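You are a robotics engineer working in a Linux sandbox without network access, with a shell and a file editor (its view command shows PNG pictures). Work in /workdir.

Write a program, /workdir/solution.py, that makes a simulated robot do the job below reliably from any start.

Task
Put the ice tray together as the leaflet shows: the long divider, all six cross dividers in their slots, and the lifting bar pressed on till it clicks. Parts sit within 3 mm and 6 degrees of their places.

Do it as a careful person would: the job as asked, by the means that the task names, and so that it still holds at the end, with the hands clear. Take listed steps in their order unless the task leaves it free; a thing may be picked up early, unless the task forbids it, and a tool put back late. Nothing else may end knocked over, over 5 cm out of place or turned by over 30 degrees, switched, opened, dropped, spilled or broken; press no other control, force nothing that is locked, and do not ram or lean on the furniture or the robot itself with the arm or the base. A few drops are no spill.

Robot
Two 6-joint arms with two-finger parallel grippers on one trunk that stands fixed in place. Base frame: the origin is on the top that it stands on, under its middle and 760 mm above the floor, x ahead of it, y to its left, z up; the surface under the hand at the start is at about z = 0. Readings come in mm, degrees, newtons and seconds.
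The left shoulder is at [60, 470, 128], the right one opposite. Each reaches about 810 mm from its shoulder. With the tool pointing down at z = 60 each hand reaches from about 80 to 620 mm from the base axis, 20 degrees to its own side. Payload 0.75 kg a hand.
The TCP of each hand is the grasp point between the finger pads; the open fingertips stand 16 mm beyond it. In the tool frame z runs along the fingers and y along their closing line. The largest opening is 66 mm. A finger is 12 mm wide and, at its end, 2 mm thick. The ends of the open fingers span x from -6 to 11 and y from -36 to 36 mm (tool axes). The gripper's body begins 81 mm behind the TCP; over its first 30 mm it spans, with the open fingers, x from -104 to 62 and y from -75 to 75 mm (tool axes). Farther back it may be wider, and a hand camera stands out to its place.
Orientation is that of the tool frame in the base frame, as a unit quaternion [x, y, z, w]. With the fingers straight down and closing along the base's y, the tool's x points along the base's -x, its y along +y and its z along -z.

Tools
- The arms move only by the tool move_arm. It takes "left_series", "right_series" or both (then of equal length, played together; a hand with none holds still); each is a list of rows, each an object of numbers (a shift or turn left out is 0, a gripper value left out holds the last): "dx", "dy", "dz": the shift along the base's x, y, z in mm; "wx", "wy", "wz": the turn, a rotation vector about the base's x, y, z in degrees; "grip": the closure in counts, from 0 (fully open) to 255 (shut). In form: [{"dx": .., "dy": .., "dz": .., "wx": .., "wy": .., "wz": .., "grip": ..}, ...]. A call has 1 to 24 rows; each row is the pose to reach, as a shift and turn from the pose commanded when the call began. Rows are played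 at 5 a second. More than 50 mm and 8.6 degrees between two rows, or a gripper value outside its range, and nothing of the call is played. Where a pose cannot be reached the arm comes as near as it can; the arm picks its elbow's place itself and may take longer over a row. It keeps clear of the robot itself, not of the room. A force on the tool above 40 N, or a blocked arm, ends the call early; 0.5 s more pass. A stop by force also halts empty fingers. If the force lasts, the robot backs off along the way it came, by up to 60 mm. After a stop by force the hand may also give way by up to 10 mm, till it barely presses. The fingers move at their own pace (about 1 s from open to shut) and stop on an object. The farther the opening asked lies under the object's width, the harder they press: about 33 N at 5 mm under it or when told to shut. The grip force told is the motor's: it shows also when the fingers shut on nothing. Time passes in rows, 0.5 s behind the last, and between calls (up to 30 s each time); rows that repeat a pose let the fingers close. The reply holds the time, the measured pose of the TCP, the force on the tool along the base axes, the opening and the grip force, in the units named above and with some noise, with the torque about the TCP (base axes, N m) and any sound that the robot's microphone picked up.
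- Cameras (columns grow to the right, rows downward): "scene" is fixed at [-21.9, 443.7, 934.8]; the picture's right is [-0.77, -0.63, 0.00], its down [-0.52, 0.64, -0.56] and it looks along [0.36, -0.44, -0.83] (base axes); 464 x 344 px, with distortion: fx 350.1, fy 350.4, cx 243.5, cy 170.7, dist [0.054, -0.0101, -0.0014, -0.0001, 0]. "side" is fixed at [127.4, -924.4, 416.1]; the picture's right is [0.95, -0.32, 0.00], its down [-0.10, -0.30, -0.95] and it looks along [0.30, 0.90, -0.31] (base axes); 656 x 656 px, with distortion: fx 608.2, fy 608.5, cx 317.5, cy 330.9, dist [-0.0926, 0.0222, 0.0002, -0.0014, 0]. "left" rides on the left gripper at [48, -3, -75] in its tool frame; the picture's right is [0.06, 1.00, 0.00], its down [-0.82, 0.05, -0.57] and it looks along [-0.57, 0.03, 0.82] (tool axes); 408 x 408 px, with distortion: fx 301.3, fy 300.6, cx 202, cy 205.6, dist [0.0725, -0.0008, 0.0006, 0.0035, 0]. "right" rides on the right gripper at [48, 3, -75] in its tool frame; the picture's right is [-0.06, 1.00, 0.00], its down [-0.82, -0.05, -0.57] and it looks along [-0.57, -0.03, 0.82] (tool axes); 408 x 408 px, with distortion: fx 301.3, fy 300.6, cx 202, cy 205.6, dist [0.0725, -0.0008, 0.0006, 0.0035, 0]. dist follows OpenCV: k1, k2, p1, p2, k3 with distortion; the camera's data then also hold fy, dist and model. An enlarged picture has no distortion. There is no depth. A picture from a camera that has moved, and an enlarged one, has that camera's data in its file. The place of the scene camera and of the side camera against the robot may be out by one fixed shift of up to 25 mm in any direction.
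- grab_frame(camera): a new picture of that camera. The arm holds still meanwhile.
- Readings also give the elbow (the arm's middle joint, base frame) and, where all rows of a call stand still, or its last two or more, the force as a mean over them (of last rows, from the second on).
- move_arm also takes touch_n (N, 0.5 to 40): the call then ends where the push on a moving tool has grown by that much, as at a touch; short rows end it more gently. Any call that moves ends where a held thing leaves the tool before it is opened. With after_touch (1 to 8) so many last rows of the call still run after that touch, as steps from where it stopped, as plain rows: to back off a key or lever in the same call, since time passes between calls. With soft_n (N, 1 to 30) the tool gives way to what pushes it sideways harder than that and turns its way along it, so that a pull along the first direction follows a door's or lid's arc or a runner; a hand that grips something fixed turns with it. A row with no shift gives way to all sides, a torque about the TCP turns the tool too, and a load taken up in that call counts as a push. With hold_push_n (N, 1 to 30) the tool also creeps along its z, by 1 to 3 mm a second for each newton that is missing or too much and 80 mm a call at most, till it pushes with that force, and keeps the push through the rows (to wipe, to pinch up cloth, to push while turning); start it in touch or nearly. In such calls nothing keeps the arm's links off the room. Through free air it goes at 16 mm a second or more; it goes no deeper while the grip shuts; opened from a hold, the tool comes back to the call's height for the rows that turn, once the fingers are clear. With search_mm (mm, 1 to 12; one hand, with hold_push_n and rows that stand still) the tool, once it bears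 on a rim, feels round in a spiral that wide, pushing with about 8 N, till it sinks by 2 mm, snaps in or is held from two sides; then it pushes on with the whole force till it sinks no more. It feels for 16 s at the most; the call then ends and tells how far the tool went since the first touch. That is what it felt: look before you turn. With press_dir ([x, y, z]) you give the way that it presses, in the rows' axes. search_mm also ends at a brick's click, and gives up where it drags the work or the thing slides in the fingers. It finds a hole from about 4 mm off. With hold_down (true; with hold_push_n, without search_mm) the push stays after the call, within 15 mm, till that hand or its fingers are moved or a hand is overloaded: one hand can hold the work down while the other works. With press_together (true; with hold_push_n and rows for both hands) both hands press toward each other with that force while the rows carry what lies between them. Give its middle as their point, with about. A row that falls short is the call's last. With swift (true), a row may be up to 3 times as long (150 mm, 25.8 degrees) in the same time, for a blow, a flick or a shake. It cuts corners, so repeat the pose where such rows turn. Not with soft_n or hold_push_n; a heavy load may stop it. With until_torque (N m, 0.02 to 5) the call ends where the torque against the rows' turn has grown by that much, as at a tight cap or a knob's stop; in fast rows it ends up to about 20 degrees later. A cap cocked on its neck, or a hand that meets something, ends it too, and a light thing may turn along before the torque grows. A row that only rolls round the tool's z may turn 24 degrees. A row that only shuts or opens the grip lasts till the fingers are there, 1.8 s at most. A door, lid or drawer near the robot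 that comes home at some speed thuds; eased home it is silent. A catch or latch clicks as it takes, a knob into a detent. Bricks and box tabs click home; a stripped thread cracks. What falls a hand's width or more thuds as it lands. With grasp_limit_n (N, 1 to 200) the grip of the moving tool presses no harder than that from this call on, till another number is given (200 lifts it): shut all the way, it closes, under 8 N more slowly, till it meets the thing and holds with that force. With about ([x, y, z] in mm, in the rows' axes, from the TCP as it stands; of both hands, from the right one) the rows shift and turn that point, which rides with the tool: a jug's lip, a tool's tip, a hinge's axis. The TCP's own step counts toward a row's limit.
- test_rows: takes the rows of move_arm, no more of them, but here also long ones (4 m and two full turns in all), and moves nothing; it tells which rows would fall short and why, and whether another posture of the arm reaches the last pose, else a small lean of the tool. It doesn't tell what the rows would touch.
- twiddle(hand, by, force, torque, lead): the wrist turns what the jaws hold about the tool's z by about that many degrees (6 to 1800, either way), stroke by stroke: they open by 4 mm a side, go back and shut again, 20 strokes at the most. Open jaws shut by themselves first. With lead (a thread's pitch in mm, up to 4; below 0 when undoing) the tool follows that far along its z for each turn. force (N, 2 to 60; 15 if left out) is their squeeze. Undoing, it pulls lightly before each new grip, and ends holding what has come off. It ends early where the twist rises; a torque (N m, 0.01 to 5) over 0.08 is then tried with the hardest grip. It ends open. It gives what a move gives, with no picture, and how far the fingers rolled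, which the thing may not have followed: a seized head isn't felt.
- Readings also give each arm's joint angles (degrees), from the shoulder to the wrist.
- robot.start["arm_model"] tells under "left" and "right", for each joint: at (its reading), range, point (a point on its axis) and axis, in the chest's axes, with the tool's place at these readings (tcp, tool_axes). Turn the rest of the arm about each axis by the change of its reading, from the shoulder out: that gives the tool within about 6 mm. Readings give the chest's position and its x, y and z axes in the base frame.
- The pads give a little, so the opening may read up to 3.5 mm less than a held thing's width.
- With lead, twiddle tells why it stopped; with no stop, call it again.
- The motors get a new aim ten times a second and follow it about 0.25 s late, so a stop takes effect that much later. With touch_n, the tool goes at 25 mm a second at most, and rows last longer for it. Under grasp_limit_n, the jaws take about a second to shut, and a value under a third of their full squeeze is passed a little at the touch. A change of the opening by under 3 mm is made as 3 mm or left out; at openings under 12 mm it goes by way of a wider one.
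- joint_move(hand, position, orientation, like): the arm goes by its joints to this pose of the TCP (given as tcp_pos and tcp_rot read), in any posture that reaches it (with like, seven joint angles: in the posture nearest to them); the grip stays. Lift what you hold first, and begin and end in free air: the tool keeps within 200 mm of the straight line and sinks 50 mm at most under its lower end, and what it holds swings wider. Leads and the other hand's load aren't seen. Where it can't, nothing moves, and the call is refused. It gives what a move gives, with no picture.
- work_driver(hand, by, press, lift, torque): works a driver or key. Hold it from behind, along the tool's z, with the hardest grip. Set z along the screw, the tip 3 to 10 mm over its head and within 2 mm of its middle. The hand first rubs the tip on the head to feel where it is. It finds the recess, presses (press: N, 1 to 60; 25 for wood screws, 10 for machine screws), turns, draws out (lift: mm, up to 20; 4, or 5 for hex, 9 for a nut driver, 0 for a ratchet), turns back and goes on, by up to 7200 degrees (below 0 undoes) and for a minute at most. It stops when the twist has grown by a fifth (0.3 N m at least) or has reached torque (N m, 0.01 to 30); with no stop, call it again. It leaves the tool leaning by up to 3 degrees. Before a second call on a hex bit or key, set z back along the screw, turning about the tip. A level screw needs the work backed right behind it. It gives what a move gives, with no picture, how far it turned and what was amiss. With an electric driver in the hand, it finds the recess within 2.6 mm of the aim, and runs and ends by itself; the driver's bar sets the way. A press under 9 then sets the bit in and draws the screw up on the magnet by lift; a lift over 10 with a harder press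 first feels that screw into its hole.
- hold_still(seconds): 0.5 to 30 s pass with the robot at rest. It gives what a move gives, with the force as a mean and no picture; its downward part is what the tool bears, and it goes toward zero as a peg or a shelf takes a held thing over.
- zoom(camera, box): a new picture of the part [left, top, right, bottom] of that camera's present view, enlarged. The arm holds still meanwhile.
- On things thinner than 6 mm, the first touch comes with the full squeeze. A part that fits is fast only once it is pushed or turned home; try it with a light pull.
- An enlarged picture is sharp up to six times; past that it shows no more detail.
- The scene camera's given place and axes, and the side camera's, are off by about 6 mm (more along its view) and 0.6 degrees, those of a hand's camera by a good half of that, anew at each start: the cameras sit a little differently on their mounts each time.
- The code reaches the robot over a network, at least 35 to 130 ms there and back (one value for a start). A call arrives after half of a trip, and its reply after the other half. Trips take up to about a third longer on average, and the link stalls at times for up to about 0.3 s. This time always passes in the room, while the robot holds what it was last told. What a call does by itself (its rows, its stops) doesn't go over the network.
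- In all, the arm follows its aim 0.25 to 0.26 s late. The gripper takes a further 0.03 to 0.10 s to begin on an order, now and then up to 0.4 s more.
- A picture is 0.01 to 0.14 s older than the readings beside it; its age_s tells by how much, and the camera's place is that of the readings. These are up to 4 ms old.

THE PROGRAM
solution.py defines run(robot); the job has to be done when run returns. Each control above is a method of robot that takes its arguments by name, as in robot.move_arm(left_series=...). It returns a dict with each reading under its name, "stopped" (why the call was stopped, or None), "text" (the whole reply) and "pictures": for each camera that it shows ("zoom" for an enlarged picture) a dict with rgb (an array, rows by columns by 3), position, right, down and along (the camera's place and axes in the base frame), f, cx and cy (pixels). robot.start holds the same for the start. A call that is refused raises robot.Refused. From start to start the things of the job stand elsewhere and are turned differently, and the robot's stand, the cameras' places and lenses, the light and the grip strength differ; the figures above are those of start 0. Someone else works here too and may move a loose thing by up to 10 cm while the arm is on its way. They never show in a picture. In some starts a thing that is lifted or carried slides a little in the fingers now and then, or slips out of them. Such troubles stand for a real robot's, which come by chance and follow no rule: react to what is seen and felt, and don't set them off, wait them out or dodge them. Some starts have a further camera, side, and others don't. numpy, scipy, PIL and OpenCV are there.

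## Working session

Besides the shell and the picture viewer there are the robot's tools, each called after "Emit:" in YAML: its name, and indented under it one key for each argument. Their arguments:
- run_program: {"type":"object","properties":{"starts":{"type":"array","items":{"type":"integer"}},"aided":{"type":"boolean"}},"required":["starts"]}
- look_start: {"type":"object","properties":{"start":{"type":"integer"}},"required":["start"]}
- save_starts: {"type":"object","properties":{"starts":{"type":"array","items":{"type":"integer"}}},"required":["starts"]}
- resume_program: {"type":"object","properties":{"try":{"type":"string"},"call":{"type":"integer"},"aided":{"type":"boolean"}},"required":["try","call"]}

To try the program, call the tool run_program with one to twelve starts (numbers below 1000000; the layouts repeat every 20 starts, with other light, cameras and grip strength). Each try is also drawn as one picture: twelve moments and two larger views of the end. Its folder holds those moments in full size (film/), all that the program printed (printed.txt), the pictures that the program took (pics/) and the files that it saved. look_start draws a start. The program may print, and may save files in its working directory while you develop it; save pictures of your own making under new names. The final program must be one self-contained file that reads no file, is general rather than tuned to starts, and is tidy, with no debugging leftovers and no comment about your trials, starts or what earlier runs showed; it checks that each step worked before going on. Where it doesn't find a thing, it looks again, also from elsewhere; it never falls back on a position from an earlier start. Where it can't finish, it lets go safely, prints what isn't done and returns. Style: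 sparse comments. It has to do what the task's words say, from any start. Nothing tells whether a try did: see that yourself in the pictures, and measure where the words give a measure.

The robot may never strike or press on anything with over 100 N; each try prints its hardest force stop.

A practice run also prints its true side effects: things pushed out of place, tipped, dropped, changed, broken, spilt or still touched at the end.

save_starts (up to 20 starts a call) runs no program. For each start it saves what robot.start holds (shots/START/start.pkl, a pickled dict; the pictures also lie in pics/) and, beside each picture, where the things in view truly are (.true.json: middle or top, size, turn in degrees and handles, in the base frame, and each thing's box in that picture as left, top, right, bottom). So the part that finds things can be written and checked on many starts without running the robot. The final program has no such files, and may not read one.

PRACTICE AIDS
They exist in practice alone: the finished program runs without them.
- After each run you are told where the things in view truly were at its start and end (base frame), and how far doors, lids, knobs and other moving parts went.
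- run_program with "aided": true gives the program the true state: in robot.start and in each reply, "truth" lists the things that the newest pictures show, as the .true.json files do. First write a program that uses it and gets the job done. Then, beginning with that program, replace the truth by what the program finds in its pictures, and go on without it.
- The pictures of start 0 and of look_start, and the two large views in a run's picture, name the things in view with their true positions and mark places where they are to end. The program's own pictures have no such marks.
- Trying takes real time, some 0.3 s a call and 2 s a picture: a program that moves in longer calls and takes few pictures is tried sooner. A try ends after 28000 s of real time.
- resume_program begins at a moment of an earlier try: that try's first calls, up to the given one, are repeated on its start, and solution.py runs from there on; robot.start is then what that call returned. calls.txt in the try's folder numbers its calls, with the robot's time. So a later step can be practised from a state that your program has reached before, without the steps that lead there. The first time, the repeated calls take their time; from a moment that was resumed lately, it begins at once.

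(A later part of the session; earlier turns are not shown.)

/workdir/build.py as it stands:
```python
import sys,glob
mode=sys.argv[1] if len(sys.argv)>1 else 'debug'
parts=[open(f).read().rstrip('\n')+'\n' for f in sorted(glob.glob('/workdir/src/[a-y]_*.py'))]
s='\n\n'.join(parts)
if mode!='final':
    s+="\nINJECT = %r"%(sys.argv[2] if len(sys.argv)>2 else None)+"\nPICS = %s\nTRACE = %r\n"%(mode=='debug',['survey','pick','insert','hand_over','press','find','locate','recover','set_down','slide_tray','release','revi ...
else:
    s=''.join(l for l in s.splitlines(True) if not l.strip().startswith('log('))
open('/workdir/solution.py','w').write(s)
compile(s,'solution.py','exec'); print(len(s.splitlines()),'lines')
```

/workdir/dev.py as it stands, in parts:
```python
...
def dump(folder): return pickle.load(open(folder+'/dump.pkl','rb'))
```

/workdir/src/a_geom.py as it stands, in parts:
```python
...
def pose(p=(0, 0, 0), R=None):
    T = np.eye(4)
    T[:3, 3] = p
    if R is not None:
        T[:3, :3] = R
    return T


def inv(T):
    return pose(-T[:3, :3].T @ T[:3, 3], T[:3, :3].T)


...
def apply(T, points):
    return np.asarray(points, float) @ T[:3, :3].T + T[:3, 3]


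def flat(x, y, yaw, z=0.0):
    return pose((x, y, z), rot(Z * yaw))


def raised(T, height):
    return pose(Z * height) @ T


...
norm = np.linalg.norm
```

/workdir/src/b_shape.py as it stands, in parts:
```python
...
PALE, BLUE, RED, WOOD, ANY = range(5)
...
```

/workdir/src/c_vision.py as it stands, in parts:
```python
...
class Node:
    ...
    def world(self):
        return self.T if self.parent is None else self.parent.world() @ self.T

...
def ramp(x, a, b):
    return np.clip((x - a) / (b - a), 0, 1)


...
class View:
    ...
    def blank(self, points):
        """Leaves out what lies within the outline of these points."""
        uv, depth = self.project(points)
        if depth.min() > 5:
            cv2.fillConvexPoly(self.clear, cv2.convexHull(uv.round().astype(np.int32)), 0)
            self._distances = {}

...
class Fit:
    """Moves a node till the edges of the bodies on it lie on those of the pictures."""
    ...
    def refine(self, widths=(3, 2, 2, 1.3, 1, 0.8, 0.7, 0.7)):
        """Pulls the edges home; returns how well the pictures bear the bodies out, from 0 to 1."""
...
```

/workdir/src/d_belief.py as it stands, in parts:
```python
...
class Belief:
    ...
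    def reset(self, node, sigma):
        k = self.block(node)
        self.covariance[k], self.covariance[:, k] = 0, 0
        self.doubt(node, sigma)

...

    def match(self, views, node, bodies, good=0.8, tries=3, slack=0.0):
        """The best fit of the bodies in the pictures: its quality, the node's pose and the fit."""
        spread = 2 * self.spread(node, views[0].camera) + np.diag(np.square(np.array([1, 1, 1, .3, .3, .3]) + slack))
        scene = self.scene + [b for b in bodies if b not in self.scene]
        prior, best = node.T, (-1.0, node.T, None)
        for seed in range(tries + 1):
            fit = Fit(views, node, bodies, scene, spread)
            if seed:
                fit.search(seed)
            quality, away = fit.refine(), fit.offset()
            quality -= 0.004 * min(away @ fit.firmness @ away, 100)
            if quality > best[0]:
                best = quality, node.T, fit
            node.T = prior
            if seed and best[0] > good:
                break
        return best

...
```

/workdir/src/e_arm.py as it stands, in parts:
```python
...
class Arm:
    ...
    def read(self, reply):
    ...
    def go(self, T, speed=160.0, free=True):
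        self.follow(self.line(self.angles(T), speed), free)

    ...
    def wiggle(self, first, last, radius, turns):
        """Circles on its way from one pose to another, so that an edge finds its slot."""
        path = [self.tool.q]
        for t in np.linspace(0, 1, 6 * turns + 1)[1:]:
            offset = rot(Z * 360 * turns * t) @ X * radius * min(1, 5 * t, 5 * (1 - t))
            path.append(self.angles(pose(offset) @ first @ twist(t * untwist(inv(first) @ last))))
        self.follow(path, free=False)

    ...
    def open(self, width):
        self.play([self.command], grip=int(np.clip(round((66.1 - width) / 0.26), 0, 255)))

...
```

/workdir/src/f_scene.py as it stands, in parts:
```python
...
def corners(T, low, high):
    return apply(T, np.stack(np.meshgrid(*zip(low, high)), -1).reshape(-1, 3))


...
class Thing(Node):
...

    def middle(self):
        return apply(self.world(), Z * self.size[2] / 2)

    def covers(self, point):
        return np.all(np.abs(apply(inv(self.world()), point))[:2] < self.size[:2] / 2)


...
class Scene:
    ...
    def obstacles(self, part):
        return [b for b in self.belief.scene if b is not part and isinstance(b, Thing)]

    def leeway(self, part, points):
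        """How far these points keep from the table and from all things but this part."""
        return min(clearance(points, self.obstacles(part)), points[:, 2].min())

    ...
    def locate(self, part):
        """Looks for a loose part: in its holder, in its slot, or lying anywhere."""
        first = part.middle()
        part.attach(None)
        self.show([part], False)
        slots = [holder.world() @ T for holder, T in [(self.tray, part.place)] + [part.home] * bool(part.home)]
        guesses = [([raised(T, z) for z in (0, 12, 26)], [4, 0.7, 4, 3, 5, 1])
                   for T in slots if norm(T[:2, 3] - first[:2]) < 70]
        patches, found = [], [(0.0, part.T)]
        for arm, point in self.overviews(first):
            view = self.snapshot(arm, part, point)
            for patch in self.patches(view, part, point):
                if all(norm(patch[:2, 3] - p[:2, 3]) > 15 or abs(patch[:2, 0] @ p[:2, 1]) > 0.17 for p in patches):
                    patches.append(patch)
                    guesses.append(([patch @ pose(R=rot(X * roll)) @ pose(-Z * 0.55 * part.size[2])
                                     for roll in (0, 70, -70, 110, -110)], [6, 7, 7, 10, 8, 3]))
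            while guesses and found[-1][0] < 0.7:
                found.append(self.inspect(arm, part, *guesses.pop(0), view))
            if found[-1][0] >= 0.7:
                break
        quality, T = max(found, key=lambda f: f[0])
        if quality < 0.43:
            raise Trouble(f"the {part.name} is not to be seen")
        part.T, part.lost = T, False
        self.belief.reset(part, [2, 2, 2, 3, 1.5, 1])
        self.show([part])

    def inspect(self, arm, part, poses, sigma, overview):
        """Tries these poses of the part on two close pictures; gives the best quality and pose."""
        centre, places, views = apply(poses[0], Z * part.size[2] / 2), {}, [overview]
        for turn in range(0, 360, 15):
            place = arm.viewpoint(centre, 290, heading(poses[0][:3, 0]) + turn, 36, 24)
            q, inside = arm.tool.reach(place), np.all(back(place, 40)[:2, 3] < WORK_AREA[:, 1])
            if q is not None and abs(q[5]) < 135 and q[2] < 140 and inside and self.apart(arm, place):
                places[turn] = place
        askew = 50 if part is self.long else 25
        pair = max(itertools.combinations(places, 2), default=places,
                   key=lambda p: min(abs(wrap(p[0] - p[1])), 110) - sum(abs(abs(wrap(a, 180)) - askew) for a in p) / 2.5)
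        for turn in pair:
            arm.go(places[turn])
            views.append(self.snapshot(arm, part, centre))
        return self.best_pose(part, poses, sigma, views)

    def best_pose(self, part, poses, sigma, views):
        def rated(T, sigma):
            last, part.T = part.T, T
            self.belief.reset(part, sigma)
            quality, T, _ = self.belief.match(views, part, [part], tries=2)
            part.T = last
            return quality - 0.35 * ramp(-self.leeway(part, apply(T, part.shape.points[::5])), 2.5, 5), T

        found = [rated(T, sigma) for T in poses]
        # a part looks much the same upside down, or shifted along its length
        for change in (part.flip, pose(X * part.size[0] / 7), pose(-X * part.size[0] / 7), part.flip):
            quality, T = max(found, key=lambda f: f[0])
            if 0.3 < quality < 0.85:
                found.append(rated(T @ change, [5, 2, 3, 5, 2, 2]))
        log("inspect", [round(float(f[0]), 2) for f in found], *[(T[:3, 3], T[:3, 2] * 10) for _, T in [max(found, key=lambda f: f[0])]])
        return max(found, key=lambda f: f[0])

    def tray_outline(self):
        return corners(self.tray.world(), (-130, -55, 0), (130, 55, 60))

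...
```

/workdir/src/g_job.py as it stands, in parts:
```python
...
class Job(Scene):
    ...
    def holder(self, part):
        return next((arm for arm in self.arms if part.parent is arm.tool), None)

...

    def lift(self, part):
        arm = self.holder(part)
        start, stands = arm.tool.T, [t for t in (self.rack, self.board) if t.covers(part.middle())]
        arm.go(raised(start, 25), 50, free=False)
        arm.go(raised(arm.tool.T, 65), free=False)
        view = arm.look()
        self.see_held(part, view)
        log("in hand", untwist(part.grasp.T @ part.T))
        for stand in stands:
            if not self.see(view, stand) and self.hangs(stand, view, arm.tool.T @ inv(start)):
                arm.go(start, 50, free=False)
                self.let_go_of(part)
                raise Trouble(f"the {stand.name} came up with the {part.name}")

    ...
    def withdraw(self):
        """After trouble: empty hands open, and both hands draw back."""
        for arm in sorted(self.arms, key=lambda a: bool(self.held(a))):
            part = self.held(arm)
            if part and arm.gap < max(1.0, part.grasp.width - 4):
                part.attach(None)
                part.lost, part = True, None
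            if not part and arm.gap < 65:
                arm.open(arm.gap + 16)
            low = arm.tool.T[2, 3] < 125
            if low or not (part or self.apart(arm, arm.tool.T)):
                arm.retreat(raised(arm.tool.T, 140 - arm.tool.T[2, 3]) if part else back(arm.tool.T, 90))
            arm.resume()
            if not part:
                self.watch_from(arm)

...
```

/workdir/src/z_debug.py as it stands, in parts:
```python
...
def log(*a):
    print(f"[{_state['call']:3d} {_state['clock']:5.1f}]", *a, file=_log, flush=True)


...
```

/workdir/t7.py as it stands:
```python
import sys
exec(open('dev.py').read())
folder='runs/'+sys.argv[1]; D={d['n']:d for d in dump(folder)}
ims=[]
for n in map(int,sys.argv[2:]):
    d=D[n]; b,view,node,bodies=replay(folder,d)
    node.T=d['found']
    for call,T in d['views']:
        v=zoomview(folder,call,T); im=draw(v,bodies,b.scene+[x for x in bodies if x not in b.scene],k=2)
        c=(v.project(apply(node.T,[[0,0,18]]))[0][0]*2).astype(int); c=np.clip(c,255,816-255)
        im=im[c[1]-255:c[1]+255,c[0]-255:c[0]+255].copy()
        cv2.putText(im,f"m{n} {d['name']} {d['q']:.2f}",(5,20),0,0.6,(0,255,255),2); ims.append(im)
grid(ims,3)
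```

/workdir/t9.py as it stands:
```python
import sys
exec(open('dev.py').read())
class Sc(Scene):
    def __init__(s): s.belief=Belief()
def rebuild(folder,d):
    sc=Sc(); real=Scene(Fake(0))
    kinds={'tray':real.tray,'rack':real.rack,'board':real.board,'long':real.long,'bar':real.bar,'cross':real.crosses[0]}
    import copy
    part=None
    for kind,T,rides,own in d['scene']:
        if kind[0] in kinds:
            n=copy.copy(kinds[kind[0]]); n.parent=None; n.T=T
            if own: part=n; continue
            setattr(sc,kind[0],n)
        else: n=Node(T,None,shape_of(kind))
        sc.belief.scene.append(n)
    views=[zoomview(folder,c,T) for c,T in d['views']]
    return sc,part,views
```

```bash
cd /workdir && grep -v '^\[.*\] m[0-9]' runs/026_start63/log.txt | grep -v "at grasp\|gap " | cut -c1-170 | awk '/pick cross divider 1/{f=1} f' | head -45; for r in 024_start55 024_start57 025_start57 025_start44 024_start44 025_start51 026_start62 026_start54; do grep -h -m2 inspect runs/$r/log.txt | cut -c1-170 | sed "s/^/$r /"; done; grep -n "lifting " runs/026_start55/log.txt | grep ' m0' | sed -n 10,20p | cut -c1-120
```

```text
[430 686.1] > pick cross divider 1
[430 686.1] grasp (-8.8, 'left', 0, False, array([16. , -0. , 41.7])) (-7.5, 'left', 0, False, array([-16. ,   0. ,  41.7]))
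[445 709.6] in hand [ 1.  -0.3 -0.3 -0.4 -2.1  0. ]
[445 709.6] > insert cross divider 1
[445 709.6] INJECT drop at [338.5  22.2 137.5]
[446 716.5] STOPPED move_arm injected drop
[446 716.5] TROUBLE the left arm was stopped (injected drop)
[446 716.5] > withdraw
[450 723.0] > recover cross divider 1 
[451 723.0] > find rack 
[454 729.2] > locate cross divider 1
[461 746.3] inspect [0.81, 0.84, 0.84, 0.71, 0.86] (array([338.2, -16.7,  23.1]), array([0.5, 2.5, 9.7]))
[461 746.3] > pick cross divider 1
[461 746.3] grasp (-7.8, 'left', 0, False, array([16. , -0. , 41.7])) (-7.6, 'left', 0, False, array([-16. ,   0. ,  41.7]))
[478 776.4] in hand [-0.2 -0.1  0.8 -0.6  0.6 -0.2]
[478 776.4] > insert cross divider 1
[484 783.9] TROUBLE the tray is not where it was
[484 783.9] > withdraw
[485 794.9] > recover cross divider 1 
[487 803.6] > find tray 
[505 842.4] TROUBLE the tray is not to be seen
[505 842.4] > withdraw
[506 849.6] > recover cross divider 1 
[507 849.6] > find tray 
[525 895.1] TROUBLE the tray is not to be seen
[525 895.1] > withdraw
[526 902.8] > recover cross divider 1 
[527 902.8] > find tray 
[545 949.8] TROUBLE the tray is not to be seen
[545 949.8] > withdraw
[546 956.7] > recover cross divider 1 
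[547 956.7] > find tray 
[565 1001.8] TROUBLE the tray is not to be seen
[565 1001.8] > withdraw
[566 1009.5] > recover cross divider 1 
[567 1009.5] > find tray 
[585 1056.8] TROUBLE the tray is not to be seen
[585 1056.8] > withdraw
[586 1064.5] > recover cross divider 1 
[587 1064.5] > find tray 
[605 1110.3] TROUBLE the tray is not to be seen
[605 1110.3] > withdraw
[606 1118.6] > recover cross divider 1 
[607 1118.6] > find tray 
[625 1167.9] TROUBLE the tray is not to be seen
024_start55 [ 72 111.7] inspect [np.float64(0.46), np.float64(0.43), np.float64(0.69), np.float64(0.43), np.float64(0.66)] (array([278.4, -68.1,  -0.2]), array([-4. , -9.1,  1. ]))
024_start55 [257 384.7] inspect [np.float64(0.09), np.float64(0.12), np.float64(0.08)] (array([312.7, 221.2,  22.8]), array([-0.3, -0.8, 10. ]))
024_start57 [ 73 113.3] inspect [np.float64(0.89), np.float64(0.87), np.float64(0.77)] (array([243.4, -21.5,   2.8]), array([ 0. ,  0.1, 10. ]))
024_start57 [183 284.6] inspect [np.float64(0.55), np.float64(0.24), np.float64(0.42), np.float64(0.46), np.float64(0.29)] (array([165.7, 149. ,  -0.2]), array([ 0.1,  0.1, 10. ]))
025_start57 [ 21  33.6] inspect [0.59, 0.3, 0.39, 0.4, 0.36, 0.19, 0.53, 0.53, 0.19] (array([ 272.8, -315.8,   13.7]), array([-0.1,  0.1, 10. ]))
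025_start57 [ 27  53.3] inspect [0.64, 0.45, 0.33, 0.37, 0.33, 0.2, 0.61, 0.62, 0.2] (array([ 272.6, -318.4,   15.5]), array([-0.1,  0. , 10. ]))
025_start44 [ 21  33.8] inspect [0.51, 0.4, 0.36, 0.38, 0.33, 0.19, 0.43, 0.43, 0.19] (array([ 268.3, -298.4,   16.4]), array([ 0.2, -0.2, 10. ]))
025_start44 [ 27  53.6] inspect [0.5, 0.32, 0.4, 0.35, 0.29, 0.19, 0.33, 0.46, 0.19] (array([ 269.8, -298.6,   15.9]), array([-0., -0., 10.]))
024_start44 [ 71 113.7] inspect [np.float64(0.44), np.float64(0.41), np.float64(0.36), np.float64(0.38), np.float64(0.41)] (array([ 261.8, -232. ,   14.2]), array([-2.4,  0.5,  9.7])
024_start44 [ 77 138.0] inspect [np.float64(0.7), np.float64(0.5), np.float64(0.64), np.float64(0.61), np.float64(0.56)] (array([ 249.2, -273.8,  -26.5]), array([-2.9, -0. ,  9.6]))
025_start51 [ 21  32.9] inspect [0.57, 0.42, 0.18, 0.29, 0.37, 0.18, 0.5, 0.49, 0.18] (array([ 280.2, -383.7,    9.4]), array([-0.5, -0. , 10. ]))
025_start51 [ 27  51.8] inspect [0.56, 0.39, 0.13, 0.44, 0.39, 0.27, 0.5, 0.52, 0.27] (array([ 279.4, -385.8,    8.6]), array([-0.4, -0.1, 10. ]))
026_start62 [ 20  29.9] inspect [0.27, 0.07, 0.56, 0.38, 0.85] (array([ 228.4, -278.5,   17.1]), array([-9.3,  3.2, -1.9]))
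026_start62 [ 83 127.2] inspect [0.19, 0.8, 0.52, 0.81, 0.54, 0.55, 0.7, 0.66, 0.55] (array([ 300. , -211. ,   22.5]), array([ 9.2, -3.8,  0.4]))
026_start54 [ 21  33.3] inspect [0.77, 0.66, 0.3, 0.36, 0.4, 0.33, 0.57, 0.7, 0.33] (array([ 270.5, -362.3,    9.3]), array([-0.2, -0.1, 10. ]))
026_start54 [ 86 136.2] inspect [-0.01, 0.23, 0.26] (array([ 342.5, -305.1,   34.7]), array([ 0.3, -0.2, 10. ]))
28:[ 27  51.4] m021 F lifting  q=0.51 d=[28.5  5.5 16.1 -1.2 -0.2  2. ] s=[ 6.  7.  7. 10.  8.  3.] t=0.7
29:[ 27  51.4] m022 F lifting  q=0.30 d=[ 28.3   7.1  -3.2 -28.    2.2   0.6] s=[ 6.  7.  7. 10.  8.  3.] t=0.5
30:[ 27  51.4] m023 F lifting  q=0.31 d=[27.  -0.6 11.5 38.7 -0.7  1.7] s=[ 6.  7.  7. 10.  8.  3.] t=0.4
31:[ 27  51.4] m024 F lifting  q=0.33 d=[24.6 11.1 -6.1 15.5  1.3 -1.7] s=[ 6.  7.  7. 10.  8.  3.] t=0.5
32:[ 27  51.4] m025 F lifting  q=0.30 d=[ 33.3 -26.7  -3.  -17.4 -12.4   6.8] s=[ 6.  7.  7. 10.  8.  3.] t=0.6
33:[ 27  51.4] m026 F lifting  q=0.20 d=[-1.5  0.4  0.3 -3.6  0.1 -0.3] s=[5. 2. 3. 5. 2. 2.] t=0.5
34:[ 27  51.4] m027 F lifting  q=0.49 d=[-30.    0.    0.1   0.2   0.2   0.1] s=[5. 2. 3. 5. 2. 2.] t=0.3
35:[ 27  51.4] m028 F lifting  q=0.53 d=[28.6  0.   0.6 -0.1  0.2  0.2] s=[5. 2. 3. 5. 2. 2.] t=0.3
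36:[ 27  51.4] m029 F lifting  q=0.20 d=[-2.3  0.2  0.7 -3.6  0.  -0.2] s=[5. 2. 3. 5. 2. 2.] t=0.4
43:[ 41  81.2] m035 F lifting  q=0.53 d=[ 3.3 20.3 16.4 -0.3 -1.   1.4] s=[ 6.  7.  7. 10.  8.  3.] t=0.9
44:[ 41  81.2] m036 F lifting  q=0.44 d=[  5.1  15.3 -13.4 -40.8   2.3   0.8] s=[ 6.  7.  7. 10.  8.  3.] t=0.7
```

```bash
cd /workdir && grep "lifting " runs/026_start55/log.txt | grep 'q=0.[6-9]' | cut -c1-120 | head -4; python3 t7.py 026_start55 21 $(grep "lifting " runs/026_start55/log.txt | grep 'q=0.81' | head -1 | sed 's/.* m0*\([0-9]*\) .*/\1/')
```

```text
[ 62 139.9] m078 F lifting  q=0.81 d=[ 0.9  0.1 -3.5 -0.7 -0.  -0.4] s=[5. 2. 3. 5. 2. 2.] t=0.0
[ 84 182.4] m089 F lifting  q=0.65 d=[-0.8  6.2 15.3  0.  -0.9  0.5] s=[ 6.  7.  7. 10.  8.  3.] t=1.1
[119 275.3] m145 F lifting  q=0.61 d=[-18.   -1.4   1.    3.9  -1.5  -5.5] s=[5. 2. 3. 5. 2. 2.] t=0.1
```

View /tmp/m.png

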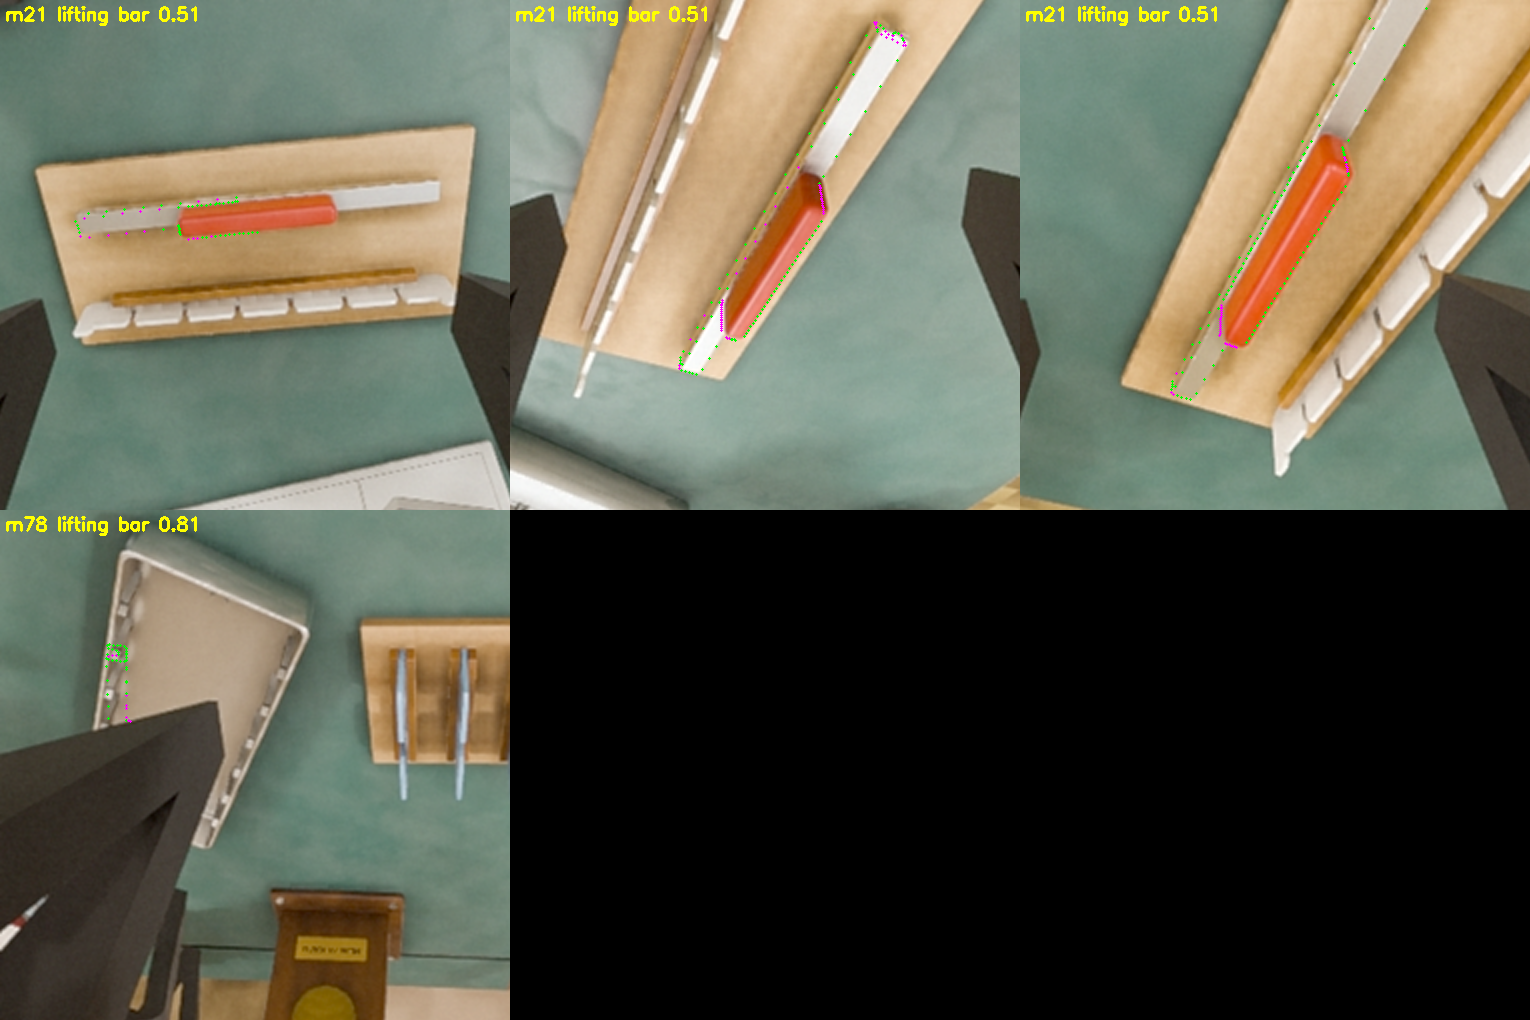

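```bash
cd /workdir && cat > t11.py <<'E'
exec(open('t9.py').read())
import sys
def prep(folder,d):
    sc,part,views=rebuild(folder,d)
    cam=views[-1].camera.T
    F=sorted([b for b in sc.belief.scene if len(b.shape.edges)==8],key=lambda f:norm(f.T[:3,3]-cam[:3,3]))[:2]
    for v in views:
        if part.colour==PALE:
            for k,(l,w) in enumerate([(123,49.6),(51,121.8)]*2):
                v.blank(corners(sc.tray.world()@flat(0,0,90*k),(-l,w-5,0),(l,w+3,38)))
        for f in F: v.blank(apply(v.camera.T@inv(cam)@f.T,f.shape.points))
    return sc,part,views
def per_view(sc,part,views,T,sig=(1.5,1.5,1.5,.5,.5,.5)):
    out=[]
    for v in views:
        part.T=T
        out.append(Fit([v],part,[part],sc.obstacles(part)+[part],np.diag(np.square(sig))).refine((2,1.5,1,.7)))
    return np.array(out)
if __name__=='__main__':
  for run in sys.argv[1:]:
    folder='runs/'+run; D=dump(folder)
    groups={}
    logs=open(folder+'/log.txt').read()
    for d in D:
        if f"m{d['n']:03d} F" in logs: groups.setdefault((d['name'],tuple(v[0] for v in d['views'])),[]).append(d)
    for (name,vs),G in list(groups.items())[:22]:
        sc,part,views=prep(folder,G[0])
        R=[]
        for d in G:
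            pen=0.35*ramp(-sc.leeway(part,apply(d['found'],part.shape.points[::5])),2.5,5)
            if d['q']>0.25: R.append((per_view(sc,part,views,d['found']),pen,d))
        if not R: continue
        q,pen,d=max(R,key=lambda r:r[0].sum()/3-r[1])
        print(run[-7:],f"m{d['n']:03d}",name[:9],f"old {max(r[2]['q']-r[1] for r in R):.2f} new {q.sum()/3-pen:.2f}",(q*100).round().astype(int),f"pen {pen:.2f}",d['found'][:3,3].round(),(d['found'][:3,2]*10).round(),flush=True)
E
(python3 t11.py 026_start55 026_start63 025_start57 025_start44 > /tmp/a.txt &  python3 t11.py 026_start54 026_start62 025_start51 025_start54 > /tmp/b.txt; wait); cat /tmp/a.txt /tmp/b.txt
```

```text
start55 m012 lifting b old 0.40 new 0.50 [81 33 34] pen 0.00 [ 290. -311.   14.] [-4. -0.  9.]
start55 m028 lifting b old 0.53 new 0.76 [83 51 94] pen 0.00 [ 279. -314.   17.] [-0. -0. 10.]
start55 m035 lifting b old 0.53 new 0.50 [13 61 75] pen 0.00 [ 280. -317.   17.] [-0. -0. 10.]
start55 m053 lifting b old 0.59 new 0.57 [13 85 74] pen 0.00 [ 280. -317.   18.] [-0. -0. 10.]
start55 m078 lifting b old 0.81 new 0.27 [82] pen 0.00 [365. -54.  40.] [ 3.  9. -3.]
start55 m091 lifting b old 0.65 new 0.73 [84 52 84] pen 0.00 [ 274. -313.   15.] [-0. -0. 10.]
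start55 m107 lifting b old 0.53 new 0.80 [85 69 87] pen 0.00 [ 274. -314.   14.] [-0. -0. 10.]
start55 m114 lifting b old 0.53 new 0.71 [63 63 85] pen 0.00 [ 278. -315.   16.] [-0. -0. 10.]
start55 m145 lifting b old 0.61 new 0.21 [64] pen 0.00 [278.   3.  34.] [-4. -7.  5.]
start55 m158 lifting b old 0.54 new 0.17 [63] pen 0.04 [362. 148.  17.] [-9.  1.  4.]
start55 m198 long divi old 0.74 new 0.91 [96 88 89] pen 0.00 [ 305. -173.   19.] [-8. -6. -1.]
start55 m300 cross div old 0.80 new 0.77 [92 44 97] pen 0.00 [326. -14.   4.] [-0.  0. 10.]
start55 m379 cross div old 0.43 new 0.43 [56 88 91] pen 0.35 [ 178. -128.   -4.] [ 0. -0. 10.]
start55 m384 cross div old 0.14 new 0.17 [27 54 75] pen 0.35 [ 174. -139.  -12.] [-0.  1. 10.]
start63 m013 lifting b old 0.84 new 0.91 [88 90 95] pen 0.00 [ 212. -359.    6.] [10.  1.  3.]
start63 m054 long divi old 0.74 new 0.96 [100  93  95] pen 0.00 [ 262. -118.    1.] [ 4. -9. -0.]
start63 m224 cross div old 0.85 new 0.91 [82 94 95] pen 0.00 [302. 178.  10.] [ 0. -1. 10.]
start63 m331 cross div old 0.86 new 0.91 [88 90 94] pen 0.00 [338. -17.  23.] [ 1.  2. 10.]
start57 m017 lifting b old 0.59 new 0.64 [67 54 70] pen 0.00 [ 273. -315.   14.] [-0.  0. 10.]
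start57 m029 lifting b old 0.64 new 0.67 [49 61 91] pen 0.00 [ 273. -318.   15.] [-0.  0. 10.]
start57 m042 lifting b old 0.51 new 0.73 [78 58 84] pen 0.00 [ 273. -319.   16.] [-0.  0. 10.]
start57 m108 long divi old 0.82 new 0.94 [94 94 94] pen 0.00 [ 282. -126.   -1.] [ 0.  0. 10.]
start57 m203 cross div old 0.87 new 0.96 [98 92 97] pen 0.00 [204. -59.  24.] [-1.  3. 10.]
start57 m348 cross div old 0.88 new 0.95 [95 96 94] pen 0.00 [301.  93.   2.] [-10.  -2.  -0.]
start57 m403 lifting b old 0.74 new 0.81 [89 66 89] pen 0.00 [ 268. -310.   14.] [-0. -0. 10.]
start57 m430 lifting b old 0.70 new 0.75 [87 49 90] pen 0.00 [ 267. -312.   14.] [-0.  0. 10.]
start57 m454 lifting b old 0.90 new 0.91 [81 97 96] pen 0.00 [ 244. -167.    7.] [-2. 10.  0.]
start44 m010 lifting b old 0.51 new 0.64 [81 44 66] pen 0.00 [ 268. -298.   16.] [ 0. -0. 10.]
start44 m021 lifting b old 0.50 new 0.64 [82 41 69] pen 0.00 [ 270. -299.   16.] [-0. -0. 10.]
start44 m057 lifting b old 0.66 new 0.24 [73] pen 0.00 [364. -69.  22.] [5. 9. 0.]
start44 m074 lifting b old 0.77 new 0.20 [61] pen 0.00 [361. 105.  41.] [5. 9. 1.]
start44 m096 long divi old 0.80 new 0.96 [100  93  95] pen 0.00 [ 285. -123.    6.] [ 6.  8. -0.]
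start44 m137 long divi old 0.83 new 0.90 [94 86 92] pen 0.00 [277.   1.  36.] [  0. -10.   0.]
start44 m260 cross div old 0.85 new 0.91 [100  86  88] pen 0.00 [268. 215.  14.] [-10.   0.  -3.]
start44 m350 cross div old 0.80 new 0.89 [99 84 85] pen 0.00 [312. 302.  23.] [  0. -10.   0.]
start44 m473 lifting b old 0.29 new 0.16 [28  8 12] pen 0.00 [317. -34.  19.] [ 2.  9. -3.]
start54 m010 lifting b old 0.77 new 0.69 [29 93 86] pen 0.00 [ 271. -362.    9.] [-0. -0. 10.]
start54 m041 long divi old 0.26 new 0.26 [33 20 23] pen 0.00 [ 343. -305.   35.] [ 0. -0. 10.]
start54 m048 long divi old 0.79 new 0.93 [99 96 85] pen 0.00 [ 331. -220.   12.] [-10.   0.  -0.]
start54 m133 cross div old 0.80 new 0.88 [98 92 91] pen 0.06 [356. 100.  -1.] [ -2. -10.   1.]
start54 m151 cross div old 0.79 new 0.95 [99 93 93] pen 0.00 [352. 104.   2.] [ -2. -10.   0.]
start54 m310 cross div old 0.69 new 0.86 [92 83 83] pen 0.00 [297. 279.  23.] [  0. -10.   0.]
start54 m323 cross div old 0.69 new 0.86 [92 83 84] pen 0.00 [298. 278.  22.] [  0. -10.   0.]
start54 m341 cross div old 0.76 new 0.84 [88 83 81] pen 0.00 [297. 279.  22.] [  0. -10.   0.]
start54 m396 lifting b old 0.86 new 0.88 [94 82 88] pen 0.00 [ 268. -357.    9.] [ 0.  0. 10.]
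start54 m420 lifting b old 0.84 new 0.91 [96 87 91] pen 0.00 [ 272. -206.   20.] [ 8.  6. -1.]
start62 m014 lifting b old 0.85 new 0.95 [99 92 95] pen 0.00 [ 228. -279.   17.] [-9.  3. -2.]
start62 m039 long divi old 0.81 new 0.92 [98 84 93] pen 0.00 [ 300. -211.   22.] [ 9. -4.  0.]
start62 m123 cross div old 0.89 new 0.94 [94 94 94] pen 0.00 [259.  54.   1.] [-1. 10.  0.]
start62 m263 cross div old 0.74 new 0.88 [95 87 83] pen 0.00 [349. 254.  23.] [-6.  8. -0.]
start62 m325 lifting b old 0.91 new 0.92 [93 94 89] pen 0.00 [ 235. -284.   15.] [-9.  4. -2.]
start62 m347 lifting b old 0.29 new 0.33 [27 16 58] pen 0.00 [239. -40.  62.] [-0. -3. 10.]
start62 m358 lifting b old 0.67 new 0.75 [94 87 43] pen 0.00 [258. -29.  57.] [  3. -10.   0.]
start62 m371 lifting b old 0.85 new 0.92 [93 91 94] pen 0.00 [258. -29.  58.] [  3. -10.  -0.]
start51 m016 lifting b old 0.57 new 0.71 [75 52 85] pen 0.00 [ 280. -383.    9.] [-0. -0. 10.]
start51 m027 lifting b old 0.56 new 0.65 [54 57 82] pen 0.00 [ 279. -385.    9.] [-0. -0. 10.]
start51 m039 lifting b old 0.60 new 0.76 [94 52 82] pen 0.00 [ 279. -384.    9.] [-0. -0. 10.]
start51 m134 long divi old 0.59 new 0.68 [70 59 76] pen 0.00 [ 325. -327.   23.] [-4.  1.  9.]
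start51 m143 long divi old 0.81 new 0.94 [100  90  93] pen 0.00 [ 322. -323.   25.] [-10.  -0.  -1.]
start51 m264 cross div old 0.68 new 0.84 [88 85 80] pen 0.00 [261. 206.  23.] [ 0. 10.  0.]
start51 m277 cross div old 0.71 new 0.85 [89 84 84] pen 0.00 [261. 207.  23.] [ 0. 10. -0.]
start51 m300 cross div old 0.66 new 0.85 [93 91 70] pen 0.00 [215. 200.  13.] [ 0. 10.  0.]
start51 m313 cross div old 0.68 new 0.86 [93 77 90] pen 0.00 [215. 201.  13.] [ 0. 10.  0.]
start51 m326 cross div old 0.80 new 0.88 [99 89 76] pen 0.00 [215. 201.  13.] [ 0. 10.  0.]
start51 m377 cross div old 0.72 new 0.77 [88 59 83] pen 0.00 [243.  29.  22.] [ 0. -3. 10.]
start51 m497 lifting b old 0.79 new 0.76 [90 54 85] pen 0.00 [ 275. -389.    9.] [-0. -0. 10.]
start54 m011 lifting b old 0.79 new 0.70 [34 90 86] pen 0.00 [ 270. -361.    9.] [-0. -0. 10.]
start54 m049 long divi old 0.40 new 0.20 [32 21  8] pen 0.00 [297.  75.   8.] [ -2. -10.   0.]
start54 m060 long divi old 0.67 new 0.21 [30 26  6] pen 0.00 [266.  80.  13.] [ -2. -10.  -0.]
start54 m069 long divi old 0.62 new 0.27 [70 29  5] pen 0.08 [258.  45.  20.] [ 1.  9. -4.]
start54 m087 long divi old 0.52 new 0.50 [54 56 42] pen 0.00 [254. -30.  37.] [ 1. 10. -3.]
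start54 m095 long divi old 0.07 new 0.05 [40 57 24] pen 0.35 [329. -13.  23.] [-2. -7. -7.]
start54 m105 long divi old 0.63 new 0.64 [92 84 92] pen 0.25 [ 252. -297.    4.] [10. -0.  1.]
start54 m118 long divi old 0.61 new 0.16 [47] pen 0.00 [260.  -8.  13.] [-3. -9.  4.]
start54 m137 long divi old 0.65 new 0.66 [88 87 93] pen 0.24 [ 252. -297.    4.] [10.  0.  1.]
start54 m158 long divi old -0.09 new -0.13 [26 41  0] pen 0.35 [468. 522.  -6.] [-0. 10.  2.]
start54 m188 long divi old -0.01 new 0.16 [67 74 12] pen 0.35 [284. 506.  -8.] [ 3. -1.  9.]
start54 m196 long divi old -0.07 new -0.07 [ 0 41 43] pen 0.35 [138. 820. -20.] [-3. -1.  9.]
start54 m228 long divi old 0.70 new 0.24 [72] pen 0.00 [168. 535.  16.] [-10.  -0.  -1.]
start54 m244 long divi old 0.52 new 0.38 [52 37 26] pen 0.00 [253.  -3.  29.] [-3. -9. -3.]
```

```bash
cd /workdir && python3 - <<'E'
p='src/d_belief.py'; s=open(p).read()
s=s.replace('''    def match(self, views, node, bodies, good=0.8, tries=3, slack=0.0):''','''    def match(self, views, node, bodies, good=0.8, tries=3, slack=0.0, scene=None):''')
s=s.replace('''        scene = self.scene + [b for b in bodies if b not in self.scene]
''','''        scene = list(dict.fromkeys((scene or self.scene) + bodies))
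''')
open(p,'w').write(s)
p='src/f_scene.py'; s=open(p).read()
a=s.index("    def best_pose(self"); b=s.index("    def tray_outline(self):")
s=s[:a]+'''    def rate(self, part, T, sigma, views):
        """Fits the part to the pictures from this pose; gives how likely the result is, and the result."""
        last, part.T, scene, qualities = part.T, T, self.obstacles(part) + [part], []
        self.belief.reset(part, sigma)
        T = self.belief.match(views, part, [part], tries=2, scene=scene)[1]
        for view in views:  # each picture's place is a little off
            part.T = T
            qualities.append(Fit([view], part, [part], scene, np.diag([2.5] * 3 + [0.25] * 3)).refine((2, 1.5, 1, 0.7)))
        part.T = last
        twin = any(norm(b.middle() - part.middle(T)) < 8 for b in self.crosses if b is not part and part in self.crosses)
        sunk = -self.leeway(part, apply(T, part.shape.points[::5]))
        return sum(qualities) / 3 - 0.45 * ramp(sunk, 2.5, 5) - twin, T

    def best_pose(self, part, poses, sigma, views):
        found = [self.rate(part, T, sigma, views) for T in poses]
        # a part looks much the same upside down, or shifted along its length
        for change in (part.flip, pose(X * part.size[0] / 7), pose(-X * part.size[0] / 7), part.flip):
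            quality, T = max(found, key=lambda f: f[0])
            if 0.3 < quality < 0.93:
                found.append(self.rate(part, T @ change, [5, 2, 3, 5, 2, 2], views))
        log("inspect", [round(float(f[0]), 2) for f in found], *[(T[:3, 3], T[:3, 2] * 10) for _, T in [max(found, key=lambda f: f[0])]])
        return max(found, key=lambda f: f[0])

'''+s[b:]
s=s.replace('''    def middle(self):
        return apply(self.world(), Z * self.size[2] / 2)
''','''    def middle(self, T=None):
        return apply(self.world() if T is None else T, Z * self.size[2] / 2)
''')
s=s.replace("centre, places, views = apply(poses[0], Z * part.size[2] / 2), {}, [overview]","centre, places, views = part.middle(poses[0]), {}, [overview]")
s=s.replace("        patches, found = [], [(0.0, part.T)]\n","        patches, found, enough = [], [(0.0, part.T)], 0.6 if part is self.bar else 0.75\n")
s=s.replace("found[-1][0] < 0.7:","found[-1][0] < enough:").replace("found[-1][0] >= 0.7:","found[-1][0] >= enough:")
s=s.replace("if quality < 0.43:","if quality < 0.45:")
open(p,'w').write(s)
p='src/g_job.py'; s=open(p).read()
s=s.replace('''        arm.go(raised(start, 25), 50, free=False)
        arm.go(raised(arm.tool.T, 65), free=False)
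''','''        self.draw_out(part)
        arm.go(raised(arm.tool.T, 65), free=False)
''')
s=s.replace('''    def lift(self, part):
''','''    def draw_out(self, part):
        """Raises a part off its seat; circling keeps it from taking others out of the tray with it."""
        arm = self.holder(part)
        if self.tray.covers(part.middle()):
            arm.wiggle(arm.tool.T, raised(arm.tool.T, 25), 1.2, 5)
        else:
            arm.go(raised(arm.tool.T, 25), 50, free=False)

    def lift(self, part):
''')
s=s.replace('''            low = arm.tool.T[2, 3] < 125
''','''            if part and arm.tool.T[2, 3] < 85:
                self.draw_out(part)
            low = arm.tool.T[2, 3] < 125
''')
open(p,'w').write(s)
E
python3 build.py nopics drop
```

```text
1911 lines
```

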